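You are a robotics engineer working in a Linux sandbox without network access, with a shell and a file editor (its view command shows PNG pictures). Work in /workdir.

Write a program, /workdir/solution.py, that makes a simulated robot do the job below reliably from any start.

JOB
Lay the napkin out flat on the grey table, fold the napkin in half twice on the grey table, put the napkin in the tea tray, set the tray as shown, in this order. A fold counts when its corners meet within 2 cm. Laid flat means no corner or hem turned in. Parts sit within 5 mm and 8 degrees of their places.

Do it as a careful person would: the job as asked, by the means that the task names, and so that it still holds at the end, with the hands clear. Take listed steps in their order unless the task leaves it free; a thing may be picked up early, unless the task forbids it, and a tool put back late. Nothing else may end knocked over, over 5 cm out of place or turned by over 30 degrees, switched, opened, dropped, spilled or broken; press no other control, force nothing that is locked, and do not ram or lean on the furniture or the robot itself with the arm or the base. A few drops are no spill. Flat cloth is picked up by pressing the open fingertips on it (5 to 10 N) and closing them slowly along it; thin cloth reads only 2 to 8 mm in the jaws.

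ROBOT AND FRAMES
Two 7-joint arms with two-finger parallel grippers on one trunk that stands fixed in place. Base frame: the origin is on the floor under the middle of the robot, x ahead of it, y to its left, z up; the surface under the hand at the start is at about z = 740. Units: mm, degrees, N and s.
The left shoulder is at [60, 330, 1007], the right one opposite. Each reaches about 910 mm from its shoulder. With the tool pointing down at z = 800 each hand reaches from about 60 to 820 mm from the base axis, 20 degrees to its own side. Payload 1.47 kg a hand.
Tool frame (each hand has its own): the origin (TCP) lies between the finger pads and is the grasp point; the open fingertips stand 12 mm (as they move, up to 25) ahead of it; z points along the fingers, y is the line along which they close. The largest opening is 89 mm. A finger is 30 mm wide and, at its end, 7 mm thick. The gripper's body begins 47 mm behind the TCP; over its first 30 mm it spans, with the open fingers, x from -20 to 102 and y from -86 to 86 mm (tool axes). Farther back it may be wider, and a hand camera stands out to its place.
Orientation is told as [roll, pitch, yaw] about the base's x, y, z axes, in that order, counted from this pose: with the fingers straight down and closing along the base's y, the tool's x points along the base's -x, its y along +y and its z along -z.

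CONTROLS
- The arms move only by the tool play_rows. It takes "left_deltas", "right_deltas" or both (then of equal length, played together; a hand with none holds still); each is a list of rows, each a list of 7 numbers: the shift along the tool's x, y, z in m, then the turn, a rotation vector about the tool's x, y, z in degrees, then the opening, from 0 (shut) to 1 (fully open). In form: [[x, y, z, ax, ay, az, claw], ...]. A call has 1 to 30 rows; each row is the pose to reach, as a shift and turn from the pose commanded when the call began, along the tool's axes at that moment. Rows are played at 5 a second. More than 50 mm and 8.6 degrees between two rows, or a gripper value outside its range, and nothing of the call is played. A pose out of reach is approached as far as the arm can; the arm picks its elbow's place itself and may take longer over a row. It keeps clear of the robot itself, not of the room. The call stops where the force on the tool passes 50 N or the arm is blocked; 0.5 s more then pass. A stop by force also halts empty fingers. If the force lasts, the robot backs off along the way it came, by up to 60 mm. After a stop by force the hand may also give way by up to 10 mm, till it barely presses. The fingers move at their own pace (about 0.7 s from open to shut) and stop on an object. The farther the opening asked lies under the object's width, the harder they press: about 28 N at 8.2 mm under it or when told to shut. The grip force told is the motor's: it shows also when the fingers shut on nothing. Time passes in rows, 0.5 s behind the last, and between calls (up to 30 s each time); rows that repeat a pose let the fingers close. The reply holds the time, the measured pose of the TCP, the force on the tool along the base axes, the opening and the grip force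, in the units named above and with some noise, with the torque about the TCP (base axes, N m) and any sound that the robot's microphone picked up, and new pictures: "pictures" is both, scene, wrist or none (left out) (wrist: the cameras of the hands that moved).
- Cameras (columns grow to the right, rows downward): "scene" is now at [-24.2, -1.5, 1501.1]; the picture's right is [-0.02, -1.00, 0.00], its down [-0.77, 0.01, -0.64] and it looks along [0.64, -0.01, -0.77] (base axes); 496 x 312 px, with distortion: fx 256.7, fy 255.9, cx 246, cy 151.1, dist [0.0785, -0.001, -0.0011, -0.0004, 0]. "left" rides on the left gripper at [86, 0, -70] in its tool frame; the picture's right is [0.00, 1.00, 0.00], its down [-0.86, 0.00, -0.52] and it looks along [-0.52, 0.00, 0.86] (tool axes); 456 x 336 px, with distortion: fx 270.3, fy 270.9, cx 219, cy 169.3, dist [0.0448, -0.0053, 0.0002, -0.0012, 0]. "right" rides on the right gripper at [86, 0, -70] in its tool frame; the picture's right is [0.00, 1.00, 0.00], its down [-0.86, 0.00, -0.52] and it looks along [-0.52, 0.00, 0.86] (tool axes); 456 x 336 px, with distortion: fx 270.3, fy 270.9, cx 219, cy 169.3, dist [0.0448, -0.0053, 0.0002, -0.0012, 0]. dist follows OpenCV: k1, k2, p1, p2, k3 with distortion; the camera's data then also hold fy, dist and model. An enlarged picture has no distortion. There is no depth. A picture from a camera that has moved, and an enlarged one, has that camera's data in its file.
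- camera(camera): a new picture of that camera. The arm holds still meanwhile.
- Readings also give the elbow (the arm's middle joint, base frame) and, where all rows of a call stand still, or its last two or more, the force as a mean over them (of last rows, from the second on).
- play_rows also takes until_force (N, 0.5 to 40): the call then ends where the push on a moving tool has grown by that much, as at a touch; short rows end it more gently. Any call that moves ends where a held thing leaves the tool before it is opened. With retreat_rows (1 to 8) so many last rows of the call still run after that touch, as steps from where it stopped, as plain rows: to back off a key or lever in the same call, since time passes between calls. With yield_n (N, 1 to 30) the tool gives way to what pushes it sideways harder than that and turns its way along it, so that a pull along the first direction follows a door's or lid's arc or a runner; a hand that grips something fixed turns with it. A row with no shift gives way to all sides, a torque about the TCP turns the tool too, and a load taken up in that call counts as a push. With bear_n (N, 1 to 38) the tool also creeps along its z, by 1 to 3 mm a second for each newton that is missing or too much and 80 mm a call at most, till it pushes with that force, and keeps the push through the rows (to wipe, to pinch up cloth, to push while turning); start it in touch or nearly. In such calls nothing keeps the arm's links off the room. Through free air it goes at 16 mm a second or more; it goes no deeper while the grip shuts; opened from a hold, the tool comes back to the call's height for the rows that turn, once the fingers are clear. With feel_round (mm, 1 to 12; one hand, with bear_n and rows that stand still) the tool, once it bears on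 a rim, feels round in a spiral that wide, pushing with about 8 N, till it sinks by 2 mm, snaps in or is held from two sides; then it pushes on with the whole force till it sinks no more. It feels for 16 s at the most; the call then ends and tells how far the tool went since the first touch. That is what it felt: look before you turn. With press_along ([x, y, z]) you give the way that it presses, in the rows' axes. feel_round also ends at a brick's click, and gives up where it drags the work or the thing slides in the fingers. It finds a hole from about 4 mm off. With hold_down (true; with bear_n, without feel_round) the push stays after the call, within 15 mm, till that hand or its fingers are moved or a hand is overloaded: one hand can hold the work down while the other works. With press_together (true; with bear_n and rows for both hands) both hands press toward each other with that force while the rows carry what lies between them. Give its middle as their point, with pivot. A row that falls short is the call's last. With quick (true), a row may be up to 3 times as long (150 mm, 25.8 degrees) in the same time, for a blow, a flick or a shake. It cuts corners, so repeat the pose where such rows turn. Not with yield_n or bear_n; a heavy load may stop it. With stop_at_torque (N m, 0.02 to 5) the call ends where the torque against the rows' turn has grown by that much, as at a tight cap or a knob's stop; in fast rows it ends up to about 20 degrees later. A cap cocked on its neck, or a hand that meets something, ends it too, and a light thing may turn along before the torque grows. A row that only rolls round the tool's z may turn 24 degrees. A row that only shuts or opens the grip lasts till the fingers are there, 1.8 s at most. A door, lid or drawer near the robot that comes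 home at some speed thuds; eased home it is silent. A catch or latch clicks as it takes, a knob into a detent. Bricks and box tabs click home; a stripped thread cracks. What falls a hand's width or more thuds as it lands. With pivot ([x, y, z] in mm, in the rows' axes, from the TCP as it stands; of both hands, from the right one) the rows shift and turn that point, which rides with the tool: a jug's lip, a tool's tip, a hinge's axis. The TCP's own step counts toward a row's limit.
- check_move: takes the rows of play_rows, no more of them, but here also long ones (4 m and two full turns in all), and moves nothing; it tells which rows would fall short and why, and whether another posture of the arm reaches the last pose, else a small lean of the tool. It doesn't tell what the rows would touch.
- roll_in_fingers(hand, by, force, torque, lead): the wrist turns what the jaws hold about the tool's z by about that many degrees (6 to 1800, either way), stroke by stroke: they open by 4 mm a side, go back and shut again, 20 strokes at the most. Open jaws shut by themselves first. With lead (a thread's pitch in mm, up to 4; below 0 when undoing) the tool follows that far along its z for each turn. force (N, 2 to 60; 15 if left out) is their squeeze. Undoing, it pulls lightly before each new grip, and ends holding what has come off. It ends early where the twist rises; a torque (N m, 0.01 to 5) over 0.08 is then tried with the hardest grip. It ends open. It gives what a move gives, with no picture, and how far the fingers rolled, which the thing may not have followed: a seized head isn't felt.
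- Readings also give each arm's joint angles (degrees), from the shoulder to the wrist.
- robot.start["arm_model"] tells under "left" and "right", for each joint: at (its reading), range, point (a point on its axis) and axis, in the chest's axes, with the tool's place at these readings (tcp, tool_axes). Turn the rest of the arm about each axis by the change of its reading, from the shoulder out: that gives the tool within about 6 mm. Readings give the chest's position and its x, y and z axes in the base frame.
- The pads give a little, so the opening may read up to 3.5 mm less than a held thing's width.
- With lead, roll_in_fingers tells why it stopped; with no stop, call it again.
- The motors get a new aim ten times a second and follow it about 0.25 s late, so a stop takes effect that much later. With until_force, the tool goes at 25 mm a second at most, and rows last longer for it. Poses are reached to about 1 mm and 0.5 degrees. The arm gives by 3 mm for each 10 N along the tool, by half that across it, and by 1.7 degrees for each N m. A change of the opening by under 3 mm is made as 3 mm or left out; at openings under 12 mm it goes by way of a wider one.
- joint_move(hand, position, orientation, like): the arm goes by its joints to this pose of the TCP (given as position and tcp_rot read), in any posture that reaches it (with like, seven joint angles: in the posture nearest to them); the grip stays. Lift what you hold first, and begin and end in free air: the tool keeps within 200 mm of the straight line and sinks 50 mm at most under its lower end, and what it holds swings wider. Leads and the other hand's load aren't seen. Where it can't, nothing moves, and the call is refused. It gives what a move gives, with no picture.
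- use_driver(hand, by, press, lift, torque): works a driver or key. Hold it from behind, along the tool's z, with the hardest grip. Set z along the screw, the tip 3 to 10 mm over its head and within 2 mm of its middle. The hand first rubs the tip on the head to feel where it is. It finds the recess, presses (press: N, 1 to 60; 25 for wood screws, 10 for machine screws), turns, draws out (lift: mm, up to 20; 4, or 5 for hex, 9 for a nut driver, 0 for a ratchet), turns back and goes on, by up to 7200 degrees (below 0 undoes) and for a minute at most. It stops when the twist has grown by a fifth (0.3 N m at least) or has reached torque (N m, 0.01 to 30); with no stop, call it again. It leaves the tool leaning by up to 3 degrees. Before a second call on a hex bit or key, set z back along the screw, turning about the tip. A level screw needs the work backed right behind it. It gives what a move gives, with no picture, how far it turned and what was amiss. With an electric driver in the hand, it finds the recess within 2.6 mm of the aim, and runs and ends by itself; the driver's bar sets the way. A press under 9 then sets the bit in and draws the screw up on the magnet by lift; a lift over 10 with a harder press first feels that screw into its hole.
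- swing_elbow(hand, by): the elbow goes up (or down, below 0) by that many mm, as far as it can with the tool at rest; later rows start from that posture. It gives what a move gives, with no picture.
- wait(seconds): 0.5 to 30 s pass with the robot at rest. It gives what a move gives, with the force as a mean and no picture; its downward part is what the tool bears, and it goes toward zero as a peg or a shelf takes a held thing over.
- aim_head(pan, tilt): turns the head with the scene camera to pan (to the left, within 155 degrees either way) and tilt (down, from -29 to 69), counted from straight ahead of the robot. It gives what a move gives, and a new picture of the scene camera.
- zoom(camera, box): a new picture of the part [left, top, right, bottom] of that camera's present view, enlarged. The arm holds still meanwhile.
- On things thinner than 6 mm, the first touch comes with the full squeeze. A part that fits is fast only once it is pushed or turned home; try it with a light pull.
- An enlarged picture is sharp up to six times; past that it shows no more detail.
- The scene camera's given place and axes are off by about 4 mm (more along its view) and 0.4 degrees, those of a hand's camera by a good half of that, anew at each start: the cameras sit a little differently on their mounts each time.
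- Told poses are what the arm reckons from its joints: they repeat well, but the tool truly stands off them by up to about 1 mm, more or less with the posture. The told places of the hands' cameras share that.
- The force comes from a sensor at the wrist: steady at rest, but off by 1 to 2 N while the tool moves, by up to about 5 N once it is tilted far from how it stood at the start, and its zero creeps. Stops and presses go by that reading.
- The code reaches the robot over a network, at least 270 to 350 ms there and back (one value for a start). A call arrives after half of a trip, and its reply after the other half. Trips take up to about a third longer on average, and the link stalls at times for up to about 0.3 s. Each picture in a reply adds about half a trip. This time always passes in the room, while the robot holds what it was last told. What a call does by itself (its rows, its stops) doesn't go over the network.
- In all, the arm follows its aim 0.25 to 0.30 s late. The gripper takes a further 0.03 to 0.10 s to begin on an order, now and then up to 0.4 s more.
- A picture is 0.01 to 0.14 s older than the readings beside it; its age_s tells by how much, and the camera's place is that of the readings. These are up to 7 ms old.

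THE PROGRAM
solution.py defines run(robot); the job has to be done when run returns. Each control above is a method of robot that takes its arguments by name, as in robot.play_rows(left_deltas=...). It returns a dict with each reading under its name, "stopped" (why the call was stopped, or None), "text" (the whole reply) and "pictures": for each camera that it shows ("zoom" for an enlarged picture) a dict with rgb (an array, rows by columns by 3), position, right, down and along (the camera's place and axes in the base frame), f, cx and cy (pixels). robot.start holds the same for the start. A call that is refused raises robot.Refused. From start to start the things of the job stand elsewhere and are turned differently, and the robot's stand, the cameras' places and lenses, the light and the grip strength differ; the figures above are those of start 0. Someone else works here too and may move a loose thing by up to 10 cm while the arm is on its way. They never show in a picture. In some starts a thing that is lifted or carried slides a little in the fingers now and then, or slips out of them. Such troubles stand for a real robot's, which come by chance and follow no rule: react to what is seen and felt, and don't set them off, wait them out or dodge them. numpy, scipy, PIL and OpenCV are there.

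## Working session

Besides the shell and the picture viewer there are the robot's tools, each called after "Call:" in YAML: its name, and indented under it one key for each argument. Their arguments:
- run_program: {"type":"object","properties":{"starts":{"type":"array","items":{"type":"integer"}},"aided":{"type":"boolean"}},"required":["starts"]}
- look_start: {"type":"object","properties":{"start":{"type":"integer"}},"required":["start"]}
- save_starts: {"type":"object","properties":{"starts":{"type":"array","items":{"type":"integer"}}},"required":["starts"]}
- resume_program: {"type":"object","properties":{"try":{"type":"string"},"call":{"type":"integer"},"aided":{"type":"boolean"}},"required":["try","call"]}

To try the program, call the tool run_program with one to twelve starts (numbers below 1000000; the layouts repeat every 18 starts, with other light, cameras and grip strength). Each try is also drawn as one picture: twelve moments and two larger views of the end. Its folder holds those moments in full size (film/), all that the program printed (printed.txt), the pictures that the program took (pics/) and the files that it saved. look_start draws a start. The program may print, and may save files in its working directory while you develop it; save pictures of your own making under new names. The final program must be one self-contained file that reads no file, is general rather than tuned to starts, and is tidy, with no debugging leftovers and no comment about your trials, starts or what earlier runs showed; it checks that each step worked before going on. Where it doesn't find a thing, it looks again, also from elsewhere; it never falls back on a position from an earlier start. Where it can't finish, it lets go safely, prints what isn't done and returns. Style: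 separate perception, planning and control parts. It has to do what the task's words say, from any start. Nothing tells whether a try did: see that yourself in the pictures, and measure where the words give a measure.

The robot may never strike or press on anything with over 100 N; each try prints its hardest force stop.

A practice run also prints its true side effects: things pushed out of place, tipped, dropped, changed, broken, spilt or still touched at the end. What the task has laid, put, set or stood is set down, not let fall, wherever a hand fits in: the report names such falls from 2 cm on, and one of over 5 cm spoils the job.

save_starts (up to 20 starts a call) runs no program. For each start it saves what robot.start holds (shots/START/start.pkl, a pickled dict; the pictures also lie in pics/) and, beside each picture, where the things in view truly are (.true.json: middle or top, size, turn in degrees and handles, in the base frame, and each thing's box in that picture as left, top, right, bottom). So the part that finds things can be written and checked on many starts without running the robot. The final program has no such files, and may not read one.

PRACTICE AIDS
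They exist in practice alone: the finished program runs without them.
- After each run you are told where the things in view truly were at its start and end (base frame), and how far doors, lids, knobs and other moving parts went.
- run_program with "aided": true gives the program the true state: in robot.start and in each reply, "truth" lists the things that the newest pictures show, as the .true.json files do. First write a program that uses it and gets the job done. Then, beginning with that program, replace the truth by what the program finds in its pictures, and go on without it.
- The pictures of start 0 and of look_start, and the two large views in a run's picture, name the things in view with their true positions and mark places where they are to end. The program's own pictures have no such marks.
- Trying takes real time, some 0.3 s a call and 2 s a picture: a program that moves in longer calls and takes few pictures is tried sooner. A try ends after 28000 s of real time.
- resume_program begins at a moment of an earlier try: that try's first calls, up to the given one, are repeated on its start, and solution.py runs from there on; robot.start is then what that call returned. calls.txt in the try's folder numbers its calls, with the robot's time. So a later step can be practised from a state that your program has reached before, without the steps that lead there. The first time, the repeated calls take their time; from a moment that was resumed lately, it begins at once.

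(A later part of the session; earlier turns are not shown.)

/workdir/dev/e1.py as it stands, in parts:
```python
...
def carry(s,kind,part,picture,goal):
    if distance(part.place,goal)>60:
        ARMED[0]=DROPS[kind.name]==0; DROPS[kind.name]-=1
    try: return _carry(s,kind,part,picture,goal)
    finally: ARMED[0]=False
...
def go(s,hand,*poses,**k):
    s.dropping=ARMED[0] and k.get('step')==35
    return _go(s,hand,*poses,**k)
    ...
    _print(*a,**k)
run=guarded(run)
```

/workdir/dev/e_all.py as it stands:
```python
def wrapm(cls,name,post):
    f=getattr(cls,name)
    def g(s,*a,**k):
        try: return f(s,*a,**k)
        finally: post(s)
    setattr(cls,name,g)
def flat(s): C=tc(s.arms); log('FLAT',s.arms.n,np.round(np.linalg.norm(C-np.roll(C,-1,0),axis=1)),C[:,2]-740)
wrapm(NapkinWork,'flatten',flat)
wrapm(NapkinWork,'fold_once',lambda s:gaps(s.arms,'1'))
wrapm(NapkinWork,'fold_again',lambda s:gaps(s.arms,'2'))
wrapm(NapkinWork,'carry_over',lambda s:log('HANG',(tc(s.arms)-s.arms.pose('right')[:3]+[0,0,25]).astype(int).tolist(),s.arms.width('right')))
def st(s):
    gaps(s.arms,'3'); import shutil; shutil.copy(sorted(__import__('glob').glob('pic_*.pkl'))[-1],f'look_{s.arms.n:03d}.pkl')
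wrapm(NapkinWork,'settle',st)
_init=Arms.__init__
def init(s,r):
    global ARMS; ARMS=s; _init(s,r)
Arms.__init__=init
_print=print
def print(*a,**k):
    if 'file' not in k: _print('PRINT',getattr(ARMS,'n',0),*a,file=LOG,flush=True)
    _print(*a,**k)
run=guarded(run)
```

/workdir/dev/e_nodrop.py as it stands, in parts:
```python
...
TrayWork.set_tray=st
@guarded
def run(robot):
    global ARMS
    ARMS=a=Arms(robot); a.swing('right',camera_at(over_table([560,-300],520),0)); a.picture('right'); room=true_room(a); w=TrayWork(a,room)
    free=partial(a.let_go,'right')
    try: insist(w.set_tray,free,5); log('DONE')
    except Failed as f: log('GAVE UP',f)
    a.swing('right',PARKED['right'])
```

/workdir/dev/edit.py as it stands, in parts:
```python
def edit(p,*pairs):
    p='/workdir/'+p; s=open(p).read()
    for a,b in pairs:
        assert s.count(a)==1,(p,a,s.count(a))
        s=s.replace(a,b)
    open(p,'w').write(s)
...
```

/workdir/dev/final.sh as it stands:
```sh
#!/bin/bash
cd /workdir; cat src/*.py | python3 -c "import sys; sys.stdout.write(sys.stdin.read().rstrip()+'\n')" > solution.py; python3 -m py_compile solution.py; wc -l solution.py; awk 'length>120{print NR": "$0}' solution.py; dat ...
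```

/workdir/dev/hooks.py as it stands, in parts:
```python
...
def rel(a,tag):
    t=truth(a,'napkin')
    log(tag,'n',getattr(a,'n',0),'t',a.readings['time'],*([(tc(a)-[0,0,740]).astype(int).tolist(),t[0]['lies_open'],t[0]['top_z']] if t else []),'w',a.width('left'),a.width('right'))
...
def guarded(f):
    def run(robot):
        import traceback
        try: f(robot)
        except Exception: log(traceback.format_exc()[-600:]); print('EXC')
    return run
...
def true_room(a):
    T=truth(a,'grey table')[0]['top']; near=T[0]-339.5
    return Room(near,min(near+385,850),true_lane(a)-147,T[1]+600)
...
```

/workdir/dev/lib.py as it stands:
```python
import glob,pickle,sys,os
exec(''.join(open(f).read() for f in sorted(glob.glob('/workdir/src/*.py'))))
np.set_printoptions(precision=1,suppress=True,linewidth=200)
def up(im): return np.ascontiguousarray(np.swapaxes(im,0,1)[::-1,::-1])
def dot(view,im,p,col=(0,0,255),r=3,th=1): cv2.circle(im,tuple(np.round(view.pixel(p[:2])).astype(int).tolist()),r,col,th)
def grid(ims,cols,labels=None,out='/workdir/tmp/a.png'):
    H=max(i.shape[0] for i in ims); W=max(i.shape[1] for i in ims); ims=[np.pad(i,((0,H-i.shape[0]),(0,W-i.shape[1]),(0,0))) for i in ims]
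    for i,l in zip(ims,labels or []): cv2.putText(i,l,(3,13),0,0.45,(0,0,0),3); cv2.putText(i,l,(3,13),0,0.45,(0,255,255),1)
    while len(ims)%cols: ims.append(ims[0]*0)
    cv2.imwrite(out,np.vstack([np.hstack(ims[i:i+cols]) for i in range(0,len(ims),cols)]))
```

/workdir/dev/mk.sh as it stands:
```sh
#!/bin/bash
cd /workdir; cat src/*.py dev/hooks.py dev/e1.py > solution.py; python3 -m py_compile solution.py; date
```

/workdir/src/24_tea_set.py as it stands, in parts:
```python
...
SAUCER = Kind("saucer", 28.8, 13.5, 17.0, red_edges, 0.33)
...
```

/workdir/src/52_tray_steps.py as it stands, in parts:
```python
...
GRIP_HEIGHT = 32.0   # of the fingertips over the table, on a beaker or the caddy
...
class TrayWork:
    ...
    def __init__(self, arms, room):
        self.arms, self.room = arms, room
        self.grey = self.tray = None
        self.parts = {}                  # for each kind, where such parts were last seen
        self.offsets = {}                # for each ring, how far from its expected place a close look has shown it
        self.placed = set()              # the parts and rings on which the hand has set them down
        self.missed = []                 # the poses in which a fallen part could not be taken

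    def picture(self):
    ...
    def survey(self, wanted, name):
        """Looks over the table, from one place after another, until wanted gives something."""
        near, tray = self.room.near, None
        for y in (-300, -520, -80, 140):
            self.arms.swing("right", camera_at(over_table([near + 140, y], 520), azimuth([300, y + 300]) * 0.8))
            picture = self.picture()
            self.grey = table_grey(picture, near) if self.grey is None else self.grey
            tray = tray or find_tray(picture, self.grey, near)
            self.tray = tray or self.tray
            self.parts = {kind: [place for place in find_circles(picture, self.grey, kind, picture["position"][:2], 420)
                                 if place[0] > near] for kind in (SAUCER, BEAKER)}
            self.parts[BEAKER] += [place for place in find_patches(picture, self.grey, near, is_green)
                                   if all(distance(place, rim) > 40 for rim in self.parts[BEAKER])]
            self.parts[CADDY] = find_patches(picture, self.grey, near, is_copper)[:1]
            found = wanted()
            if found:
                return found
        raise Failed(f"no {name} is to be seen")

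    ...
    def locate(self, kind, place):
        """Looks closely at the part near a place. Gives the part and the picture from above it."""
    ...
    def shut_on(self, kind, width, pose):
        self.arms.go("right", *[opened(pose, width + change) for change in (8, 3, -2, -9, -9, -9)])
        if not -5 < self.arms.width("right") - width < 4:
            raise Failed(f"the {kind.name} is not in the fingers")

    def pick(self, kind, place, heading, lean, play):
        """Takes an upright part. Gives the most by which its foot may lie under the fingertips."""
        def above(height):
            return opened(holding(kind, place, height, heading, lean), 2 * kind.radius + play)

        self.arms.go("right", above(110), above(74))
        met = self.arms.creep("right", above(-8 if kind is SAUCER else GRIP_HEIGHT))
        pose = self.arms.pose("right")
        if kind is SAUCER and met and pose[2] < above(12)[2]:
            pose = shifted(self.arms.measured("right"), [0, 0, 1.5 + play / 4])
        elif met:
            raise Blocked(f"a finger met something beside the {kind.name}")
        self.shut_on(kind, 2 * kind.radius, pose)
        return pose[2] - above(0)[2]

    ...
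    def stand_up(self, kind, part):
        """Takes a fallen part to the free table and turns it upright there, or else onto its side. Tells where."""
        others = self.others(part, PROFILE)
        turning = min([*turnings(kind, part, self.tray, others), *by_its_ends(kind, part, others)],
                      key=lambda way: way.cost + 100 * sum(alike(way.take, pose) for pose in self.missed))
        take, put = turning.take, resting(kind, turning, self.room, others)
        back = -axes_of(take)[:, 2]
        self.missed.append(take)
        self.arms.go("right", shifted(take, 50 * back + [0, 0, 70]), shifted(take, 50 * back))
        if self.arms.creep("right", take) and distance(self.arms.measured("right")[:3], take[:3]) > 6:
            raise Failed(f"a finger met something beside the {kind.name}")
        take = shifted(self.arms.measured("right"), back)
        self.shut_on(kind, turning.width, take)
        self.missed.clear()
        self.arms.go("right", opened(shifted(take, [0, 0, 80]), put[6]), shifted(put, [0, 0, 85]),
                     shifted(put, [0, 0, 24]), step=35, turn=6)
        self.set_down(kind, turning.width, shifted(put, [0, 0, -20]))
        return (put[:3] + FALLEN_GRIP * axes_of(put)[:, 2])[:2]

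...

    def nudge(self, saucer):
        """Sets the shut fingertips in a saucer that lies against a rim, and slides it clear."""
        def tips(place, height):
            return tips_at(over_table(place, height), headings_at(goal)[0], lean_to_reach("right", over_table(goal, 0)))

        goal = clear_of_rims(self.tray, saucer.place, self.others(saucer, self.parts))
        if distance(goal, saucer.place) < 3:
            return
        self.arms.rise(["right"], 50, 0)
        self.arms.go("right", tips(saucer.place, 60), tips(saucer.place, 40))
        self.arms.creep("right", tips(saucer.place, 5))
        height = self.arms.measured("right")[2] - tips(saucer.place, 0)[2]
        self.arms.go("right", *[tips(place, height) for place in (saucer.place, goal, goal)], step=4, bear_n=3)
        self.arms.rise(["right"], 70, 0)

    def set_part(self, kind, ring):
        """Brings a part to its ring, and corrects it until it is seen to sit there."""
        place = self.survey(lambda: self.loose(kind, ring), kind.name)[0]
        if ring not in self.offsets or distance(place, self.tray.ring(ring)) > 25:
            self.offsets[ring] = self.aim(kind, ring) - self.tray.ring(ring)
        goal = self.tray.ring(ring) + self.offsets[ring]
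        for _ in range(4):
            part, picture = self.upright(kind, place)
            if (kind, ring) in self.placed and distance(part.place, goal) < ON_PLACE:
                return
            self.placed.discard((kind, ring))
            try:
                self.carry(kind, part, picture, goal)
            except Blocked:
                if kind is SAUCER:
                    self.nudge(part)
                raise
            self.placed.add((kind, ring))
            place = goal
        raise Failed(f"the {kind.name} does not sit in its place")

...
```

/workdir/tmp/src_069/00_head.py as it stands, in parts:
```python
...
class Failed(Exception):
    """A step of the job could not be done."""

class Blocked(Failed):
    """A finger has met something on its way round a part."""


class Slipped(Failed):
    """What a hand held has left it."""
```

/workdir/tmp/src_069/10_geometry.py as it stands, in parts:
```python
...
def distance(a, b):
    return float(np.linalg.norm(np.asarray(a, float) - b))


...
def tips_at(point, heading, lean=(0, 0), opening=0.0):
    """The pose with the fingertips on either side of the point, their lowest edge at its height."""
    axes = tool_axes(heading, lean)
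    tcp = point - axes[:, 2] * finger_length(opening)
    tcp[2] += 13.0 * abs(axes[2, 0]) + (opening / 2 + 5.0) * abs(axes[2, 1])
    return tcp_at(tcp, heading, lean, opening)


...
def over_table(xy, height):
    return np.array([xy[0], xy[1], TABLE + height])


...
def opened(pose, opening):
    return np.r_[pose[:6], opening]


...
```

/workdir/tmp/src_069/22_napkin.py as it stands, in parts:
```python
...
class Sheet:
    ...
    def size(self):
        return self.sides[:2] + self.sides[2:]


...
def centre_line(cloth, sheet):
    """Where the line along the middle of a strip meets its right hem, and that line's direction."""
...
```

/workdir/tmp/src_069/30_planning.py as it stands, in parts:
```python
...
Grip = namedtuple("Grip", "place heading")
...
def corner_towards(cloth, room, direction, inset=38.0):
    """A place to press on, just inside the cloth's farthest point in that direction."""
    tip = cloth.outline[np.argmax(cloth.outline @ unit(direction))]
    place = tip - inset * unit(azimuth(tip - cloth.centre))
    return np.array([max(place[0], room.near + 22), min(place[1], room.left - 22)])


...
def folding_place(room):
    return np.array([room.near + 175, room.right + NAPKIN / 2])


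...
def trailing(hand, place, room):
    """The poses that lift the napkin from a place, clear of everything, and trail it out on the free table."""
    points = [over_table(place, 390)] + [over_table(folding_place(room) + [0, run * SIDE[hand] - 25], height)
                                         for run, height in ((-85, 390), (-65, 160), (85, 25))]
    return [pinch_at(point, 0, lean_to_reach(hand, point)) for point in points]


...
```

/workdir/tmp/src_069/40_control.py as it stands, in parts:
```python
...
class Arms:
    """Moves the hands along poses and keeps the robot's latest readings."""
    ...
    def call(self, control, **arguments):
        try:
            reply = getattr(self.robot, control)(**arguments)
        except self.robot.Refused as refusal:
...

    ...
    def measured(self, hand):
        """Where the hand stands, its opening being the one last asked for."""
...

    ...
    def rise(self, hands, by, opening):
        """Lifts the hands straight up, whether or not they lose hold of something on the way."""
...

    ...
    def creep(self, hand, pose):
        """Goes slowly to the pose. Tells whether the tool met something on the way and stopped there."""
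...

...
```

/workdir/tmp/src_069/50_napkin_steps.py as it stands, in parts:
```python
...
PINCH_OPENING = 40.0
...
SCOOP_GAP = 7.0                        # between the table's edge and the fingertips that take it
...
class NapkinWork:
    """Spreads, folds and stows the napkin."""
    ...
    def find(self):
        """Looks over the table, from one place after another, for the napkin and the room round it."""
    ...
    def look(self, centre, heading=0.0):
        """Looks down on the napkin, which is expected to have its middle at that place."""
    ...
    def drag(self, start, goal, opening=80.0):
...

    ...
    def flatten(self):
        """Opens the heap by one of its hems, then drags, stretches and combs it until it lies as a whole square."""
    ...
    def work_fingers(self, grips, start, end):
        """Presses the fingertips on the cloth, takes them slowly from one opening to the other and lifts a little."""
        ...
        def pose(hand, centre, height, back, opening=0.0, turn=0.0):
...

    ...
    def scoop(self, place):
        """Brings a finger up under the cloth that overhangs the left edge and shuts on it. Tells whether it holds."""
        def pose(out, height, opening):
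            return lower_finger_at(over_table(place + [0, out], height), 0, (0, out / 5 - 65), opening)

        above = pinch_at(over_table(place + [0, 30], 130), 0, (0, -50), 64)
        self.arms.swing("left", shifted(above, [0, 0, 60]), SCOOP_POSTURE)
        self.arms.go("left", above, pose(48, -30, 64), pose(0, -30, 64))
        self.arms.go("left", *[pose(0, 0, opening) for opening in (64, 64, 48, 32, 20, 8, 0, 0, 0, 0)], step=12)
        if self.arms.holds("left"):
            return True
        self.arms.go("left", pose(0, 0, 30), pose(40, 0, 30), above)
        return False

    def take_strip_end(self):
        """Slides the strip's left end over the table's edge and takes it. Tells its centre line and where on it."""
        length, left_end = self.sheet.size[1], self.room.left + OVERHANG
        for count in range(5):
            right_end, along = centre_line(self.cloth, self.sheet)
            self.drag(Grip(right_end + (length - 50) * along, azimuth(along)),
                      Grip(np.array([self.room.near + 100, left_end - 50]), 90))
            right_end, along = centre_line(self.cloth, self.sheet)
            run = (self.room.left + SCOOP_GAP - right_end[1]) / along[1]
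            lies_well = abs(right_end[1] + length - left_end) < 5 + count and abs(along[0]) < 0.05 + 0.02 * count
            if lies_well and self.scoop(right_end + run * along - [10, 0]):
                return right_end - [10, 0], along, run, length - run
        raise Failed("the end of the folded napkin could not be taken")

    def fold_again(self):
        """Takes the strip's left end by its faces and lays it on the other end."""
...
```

```bash
cd /workdir && cat > tmp/ed.py <<'E'
exec(open('/workdir/dev/edit.py').read())
edit('src/50_napkin_steps.py',
("""above, pose(48, -30, 64), pose(0, -30, 64))""","""above, pose(48, -40, 76), pose(0, -40, 76))"""),
("""            lies_well = abs(right_end[1] + length - left_end) < 5 + count and abs(along[0]) < 0.05 + 0.02 * count
            if lies_well and self.scoop(right_end + run * along - [10, 0]):
""","""            lies_well = abs(right_end[1] + length - left_end) < 5 + count and abs(along[0]) < 0.05 + 0.02 * count
            if self.sheet.size[1] < length - 14 - 2 * count:  # the end hangs down
                left_end -= 4
            elif lies_well and self.scoop(right_end + run * along - [10, 0]):
"""))
edit('src/00_head.py',('''class Blocked(Failed):
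    """A finger has met something on its way round a part."""


''',''))
edit('src/52_tray_steps.py',
("""        self.missed = []                 # the poses in which a fallen part could not be taken
""","""        self.missed = []                 # the poses in which the hand has tried to take a part since it last held one
"""),
("""            raise Failed(f"the {kind.name} is not in the fingers")
""","""            raise Failed(f"the {kind.name} is not in the fingers")
        self.missed.clear()
"""),
("""        self.shut_on(kind, turning.width, take)
        self.missed.clear()
""","""        self.shut_on(kind, turning.width, take)
"""),
("""        self.arms.go("right", above(110), above(74))
""","""        self.missed.append(above(GRIP_HEIGHT))
        self.arms.go("right", above(110), above(74))
"""),
("raise Blocked(","raise Failed("),
("""    def nudge(self, saucer):
        \"\"\"Sets the shut fingertips in a saucer that lies against a rim, and slides it clear.\"\"\"
""","""    def nudge(self, saucer):
        \"\"\"Sets the shut fingertips in a saucer that lies against a rim, and slides it clear. Tells where to.\"\"\"
"""),
("""        if distance(goal, saucer.place) < 3:
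            return
        self.arms.rise(["right"], 50, 0)
        self.arms.go("right", tips(saucer.place, 60), tips(saucer.place, 40))
        self.arms.creep("right", tips(saucer.place, 5))
        height = self.arms.measured("right")[2] - tips(saucer.place, 0)[2]
        self.arms.go("right", *[tips(place, height) for place in (saucer.place, goal, goal)], step=4, bear_n=3)
        self.arms.rise(["right"], 70, 0)
""","""        if distance(goal, saucer.place) > 3:
            self.arms.go("right", tips(saucer.place, 110), tips(saucer.place, 40), step=25)
            self.arms.creep("right", tips(saucer.place, 5))
            height = self.arms.measured("right")[2] - tips(saucer.place, 0)[2]
            self.arms.go("right", *[tips(place, height) for place in (saucer.place, goal, goal)], step=4, bear_n=3)
            self.arms.rise(["right"], 70, 0)
        return goal
"""),
("""            try:
                self.carry(kind, part, picture, goal)
            except Blocked:
                if kind is SAUCER:
                    self.nudge(part)
                raise
""","""            if kind is SAUCER and any(distance(pose[:2], part.place) < 35 for pose in self.missed):
                part, picture = self.locate(kind, self.nudge(part))
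            self.carry(kind, part, picture, goal)
"""))
E
python3 tmp/ed.py; cat > dev/e_fold2.py <<'E'
exec_all=None
E
python3 - <<'E'
a=open('/workdir/dev/e_all.py').read().replace("run=guarded(run)\n","")
open('/workdir/dev/e_fold2.py','w').write(a+'''
@guarded
def run(robot):
    a=Arms(robot); w=NapkinWork(a); w.room=true_room(a)._replace(left=411.5); w.look(np.array([404.,287.]))
    right_end,along=centre_line(w.cloth,w.sheet); run=(w.room.left+SCOOP_GAP-right_end[1])/along[1]
    def take(): 
        w.scoop(right_end+run*along-[10,0]); return right_end-[10,0],along,run,292-run
    w.take_strip_end=take; w.fold_again()
''')
E
cp dev/e_fold2.py dev/e1.py; bash dev/mk.sh
```

```text
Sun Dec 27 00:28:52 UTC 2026
```

Call:
resume_program:
  try: "073_start254"
  call: 99
  aided: true

```text
start 254: the program ran to its end; ended at 250 s after 11 calls; force stops 0; side effects: none; picture: runs/074_start254/film.png
truly, at the start (base frame, mm): napkin middle [491.0, 306.0, 759.0], its own corners [[437.0, 329.0, 741.0], [508.0, 400.0, 746.0], [609.0, 294.0, 745.0], [447.0, 232.0, 743.0]], 34% lying open; grey table top [650.0, -185.0, 740.0], turned 90.0 degrees; tea tray top [599.0, -429.0, 745.0], turned -93.0 degrees; tea tray middle [602.0, -379.0, 749.0], turned -93.0 degrees; red saucer middle [407.0, -182.0, 755.0], turned -28.0 degrees; green tea beaker middle [392.0, -368.0, 774.0], turned -90.0 degrees; red saucer middle [392.0, -296.0, 756.0], turned -90.0 degrees; green tea beaker middle [401.0, -592.0, 765.0], turned -126.0 degrees; copper tea caddy middle [392.0, -504.0, 779.0], turned -90.0 degrees
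truly, at the end (base frame, mm): napkin middle [397.0, 220.0, 743.0], its own corners [[325.0, 150.0, 741.0], [326.0, 151.0, 750.0], [329.0, 155.0, 741.0], [331.0, 150.0, 741.0]], 27% lying open; grey table top [650.0, -185.0, 740.0], turned 90.0 degrees; tea tray top [599.0, -429.0, 745.0], turned -93.0 degrees; tea tray middle [602.0, -379.0, 749.0], turned -93.0 degrees; red saucer middle [407.0, -182.0, 755.0], turned -28.0 degrees; green tea beaker middle [392.0, -368.0, 774.0], turned -90.0 degrees; red saucer middle [392.0, -296.0, 756.0], turned -90.0 degrees; green tea beaker middle [401.0, -592.0, 765.0], turned -126.0 degrees; copper tea caddy middle [392.0, -504.0, 779.0], turned -90.0 degrees; cup board middle [392.0, -360.0, 744.0], turned -90.0 degrees
```

```bash
cd /workdir && cat runs/074_start254/log.txt | cut -c1-200 | tail -12
```

```text
look n 2 t 222.6 [[333, 440, -19], [336, 431, -28], [328, 155, 1], [331, 152, 1]] 0.48 748.0 w 88.9 88.9
sheet [405.  289.7] [146.5 274.7] -1.5 6.4 2.7 True 2
scoop True n 6 t 234.5 [[332, 447, 14], [359, 417, -24], [329, 156, 1], [332, 153, 1]] 0.49 754.0 w 3.1 88.9
look n 11 t 249.2 [[325, 150, 1], [326, 151, 10], [329, 155, 1], [331, 150, 1]] 0.27 757.0 w 88.9 88.9
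sheet [404.6 225.1] [156.6 150.7] -1.3 5.3 5.0 True 0
GAPS2 10.3 [[0, 0, 0], [1, 1, 9], [4, 5, 0], [6, 0, 0]]
```

```bash
cd /workdir && python3 - <<'E'
a=open('/workdir/dev/e_all.py').read().replace("run=guarded(run)\n","")
open('/workdir/dev/e_shake.py','w').write(a+'''
def shake_out(s,k=0):
    s.drag(Grip(s.cloth.centre,90),Grip(folding_place(s.room),90)) if distance(s.cloth.centre,folding_place(s.room))>80 else None
    place=corner_towards(s.cloth,s.room,[-135,135,-45,45][k],40)
    grips={"left":Grip(place,90)}
    s.arms.go("left",tips_at(over_table(place,130),90,opening=PINCH_OPENING))
    s.work_fingers(grips,PINCH_OPENING,0); rel(s.arms,'pinched')
    T=trailing("left",place,s.room)
    s.arms.go("left",*T[:2],step=25); rel(s.arms,'hung'); s.arms.call('camera',camera='scene')
    s.arms.go("left",*T[2:],step=25)
    s.arms.go("left",*[opened(T[-1],40)]*3); s.arms.rise(["left"],100,60)
    s.look(folding_place(s.room))
@guarded
def run(robot):
    a=Arms(robot); w=NapkinWork(a); w.find()
    shake_out(w); w.flatten()
''')
E
cp dev/e_shake.py dev/e1.py; bash dev/mk.sh
```

```text
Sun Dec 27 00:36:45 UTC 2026
```

Call:
resume_program:
  try: "073_start254"
  call: 119
  aided: true

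```text
start 254: the program ran to its end; ended at 586 s after 136 calls; force stops 0; side effects: none; picture: runs/075_start254/film.png
truly, at the start (base frame, mm): napkin middle [491.0, 306.0, 759.0], its own corners [[437.0, 329.0, 741.0], [508.0, 400.0, 746.0], [609.0, 294.0, 745.0], [447.0, 232.0, 743.0]], 34% lying open; grey table top [650.0, -185.0, 740.0], turned 90.0 degrees; tea tray top [599.0, -429.0, 745.0], turned -93.0 degrees; tea tray middle [602.0, -379.0, 749.0], turned -93.0 degrees; red saucer middle [407.0, -182.0, 755.0], turned -28.0 degrees; green tea beaker middle [392.0, -368.0, 774.0], turned -90.0 degrees; red saucer middle [392.0, -296.0, 756.0], turned -90.0 degrees; green tea beaker middle [401.0, -592.0, 765.0], turned -126.0 degrees; copper tea caddy middle [392.0, -504.0, 779.0], turned -90.0 degrees
truly, at the end (base frame, mm): napkin middle [529.0, 80.0, 743.0], its own corners [[653.0, -49.0, 741.0], [453.0, 71.0, 744.0], [354.0, 202.0, 741.0], [584.0, 132.0, 741.0]], 43% lying open; grey table top [650.0, -185.0, 740.0], turned 90.0 degrees; tea tray top [599.0, -429.0, 745.0], turned -93.0 degrees; tea tray middle [602.0, -379.0, 749.0], turned -93.0 degrees; red saucer middle [407.0, -182.0, 755.0], turned -28.0 degrees; green tea beaker middle [392.0, -368.0, 774.0], turned -90.0 degrees; red saucer middle [392.0, -296.0, 756.0], turned -90.0 degrees; green tea beaker middle [401.0, -592.0, 765.0], turned -126.0 degrees; copper tea caddy middle [392.0, -504.0, 779.0], turned -90.0 degrees; cup board middle [392.0, -360.0, 744.0], turned -90.0 degrees
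EXC
```

```bash
cd /workdir && grep -vE "^sheet" runs/075_start254/log.txt | cut -c1-130 | head -8;  grep -E "^look" runs/075_start254/log.txt | awk '{print $(NF-4)}' | tr '\n' ' '; grep -E "FLAT|Failed" runs/075_start254/log.txt; cat > dev/looks.py <<'E'
# looks.py RUN_startK cols scale first count
exec(open('/workdir/dev/lib.py').read())
d,cols,sc,a,n=sys.argv[1],int(sys.argv[2]),float(sys.argv[3]),int(sys.argv[4]),int(sys.argv[5]); ims=[];labs=[]
for f in sorted(glob.glob(f'/workdir/runs/{d}/look_*.pkl'))[a:a+n]:
    p=pickle.load(open(f,'rb')); ims.append(cv2.resize(np.ascontiguousarray(p['pic']['rgb'][10:260,70:390,::-1]),None,fx=sc,fy=sc,interpolation=cv2.INTER_AREA)); labs.append(f[-7:-4])
grid(ims,cols,labs)
E
python3 dev/looks.py 075_start254 6 0.6 1 18
```

```text
look n 5 t 270.7 [[330, 162, 3], [306, 332, 1], [327, 147, 1], [328, 143, 1]] 0.33 771.0 w 88.5 88.5
look n 11 t 285.9 [[424, -13, 3], [394, 160, 1], [418, -24, 1], [420, -31, 1]] 0.34 766.0 w 88.5 88.5
pinched n 15 t 298.7 [[440, -13, 16], [387, 154, 1], [420, -24, 1], [423, -32, 1]] 0.33 779.0 w 2.1 88.5
hung n 16 t 303.3 [[475, -36, 378], [569, -2, 183], [568, -64, 35], [553, 6, 164]] 0.11 1145.0 w 2.1 88.5
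look n 23 t 314.4 [[479, 133, 4], [608, -70, 14], [557, -19, 2], [526, 11, 5]] 0.25 773.0 w 88.9 88.5
look n 29 t 327.3 [[366, 17, 6], [605, -8, 21], [530, -8, 1], [487, -27, 1]] 0.26 770.0 w 88.9 88.5
look n 35 t 344.4 [[424, 368, 6], [659, 378, 6], [586, 366, 1], [546, 339, 3]] 0.26 767.0 w 88.9 88.5
look n 41 t 361.2 [[362, -66, 1], [495, 123, 25], [504, 126, 1], [462, 17, 1]] 0.27 766.0 w 88.9 88.5
0.33 0.34 0.25 0.26 0.26 0.27 0.25 0.26 0.26 0.26 0.27 0.26 0.27 0.26 0.25 0.26 0.41 0.41 0.42 0.43 0.43 FLAT 136 [233. 164. 240. 194.] [1. 4. 1. 1.]
    raise Failed("the napkin does not come flat")
<run_path>.Failed: the napkin does not come flat
```

View /workdir/tmp/a.png

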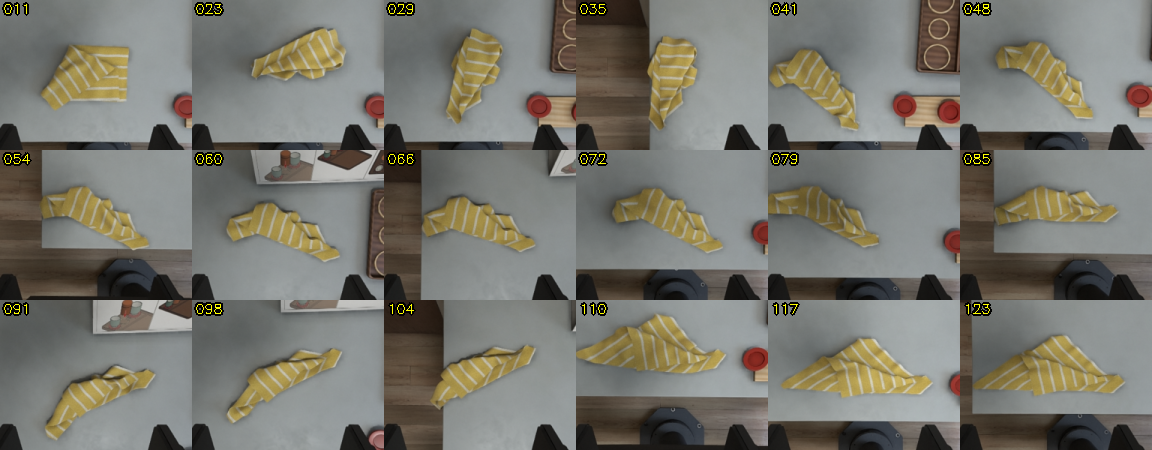

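```bash
cd /workdir && bash dev/final.sh; python3 -m pyflakes solution.py 2>/dev/null; awk 'length>120{print FILENAME": "FNR": "$0}' src/*.py
```

```text
1723 solution.py
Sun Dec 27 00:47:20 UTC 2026
```

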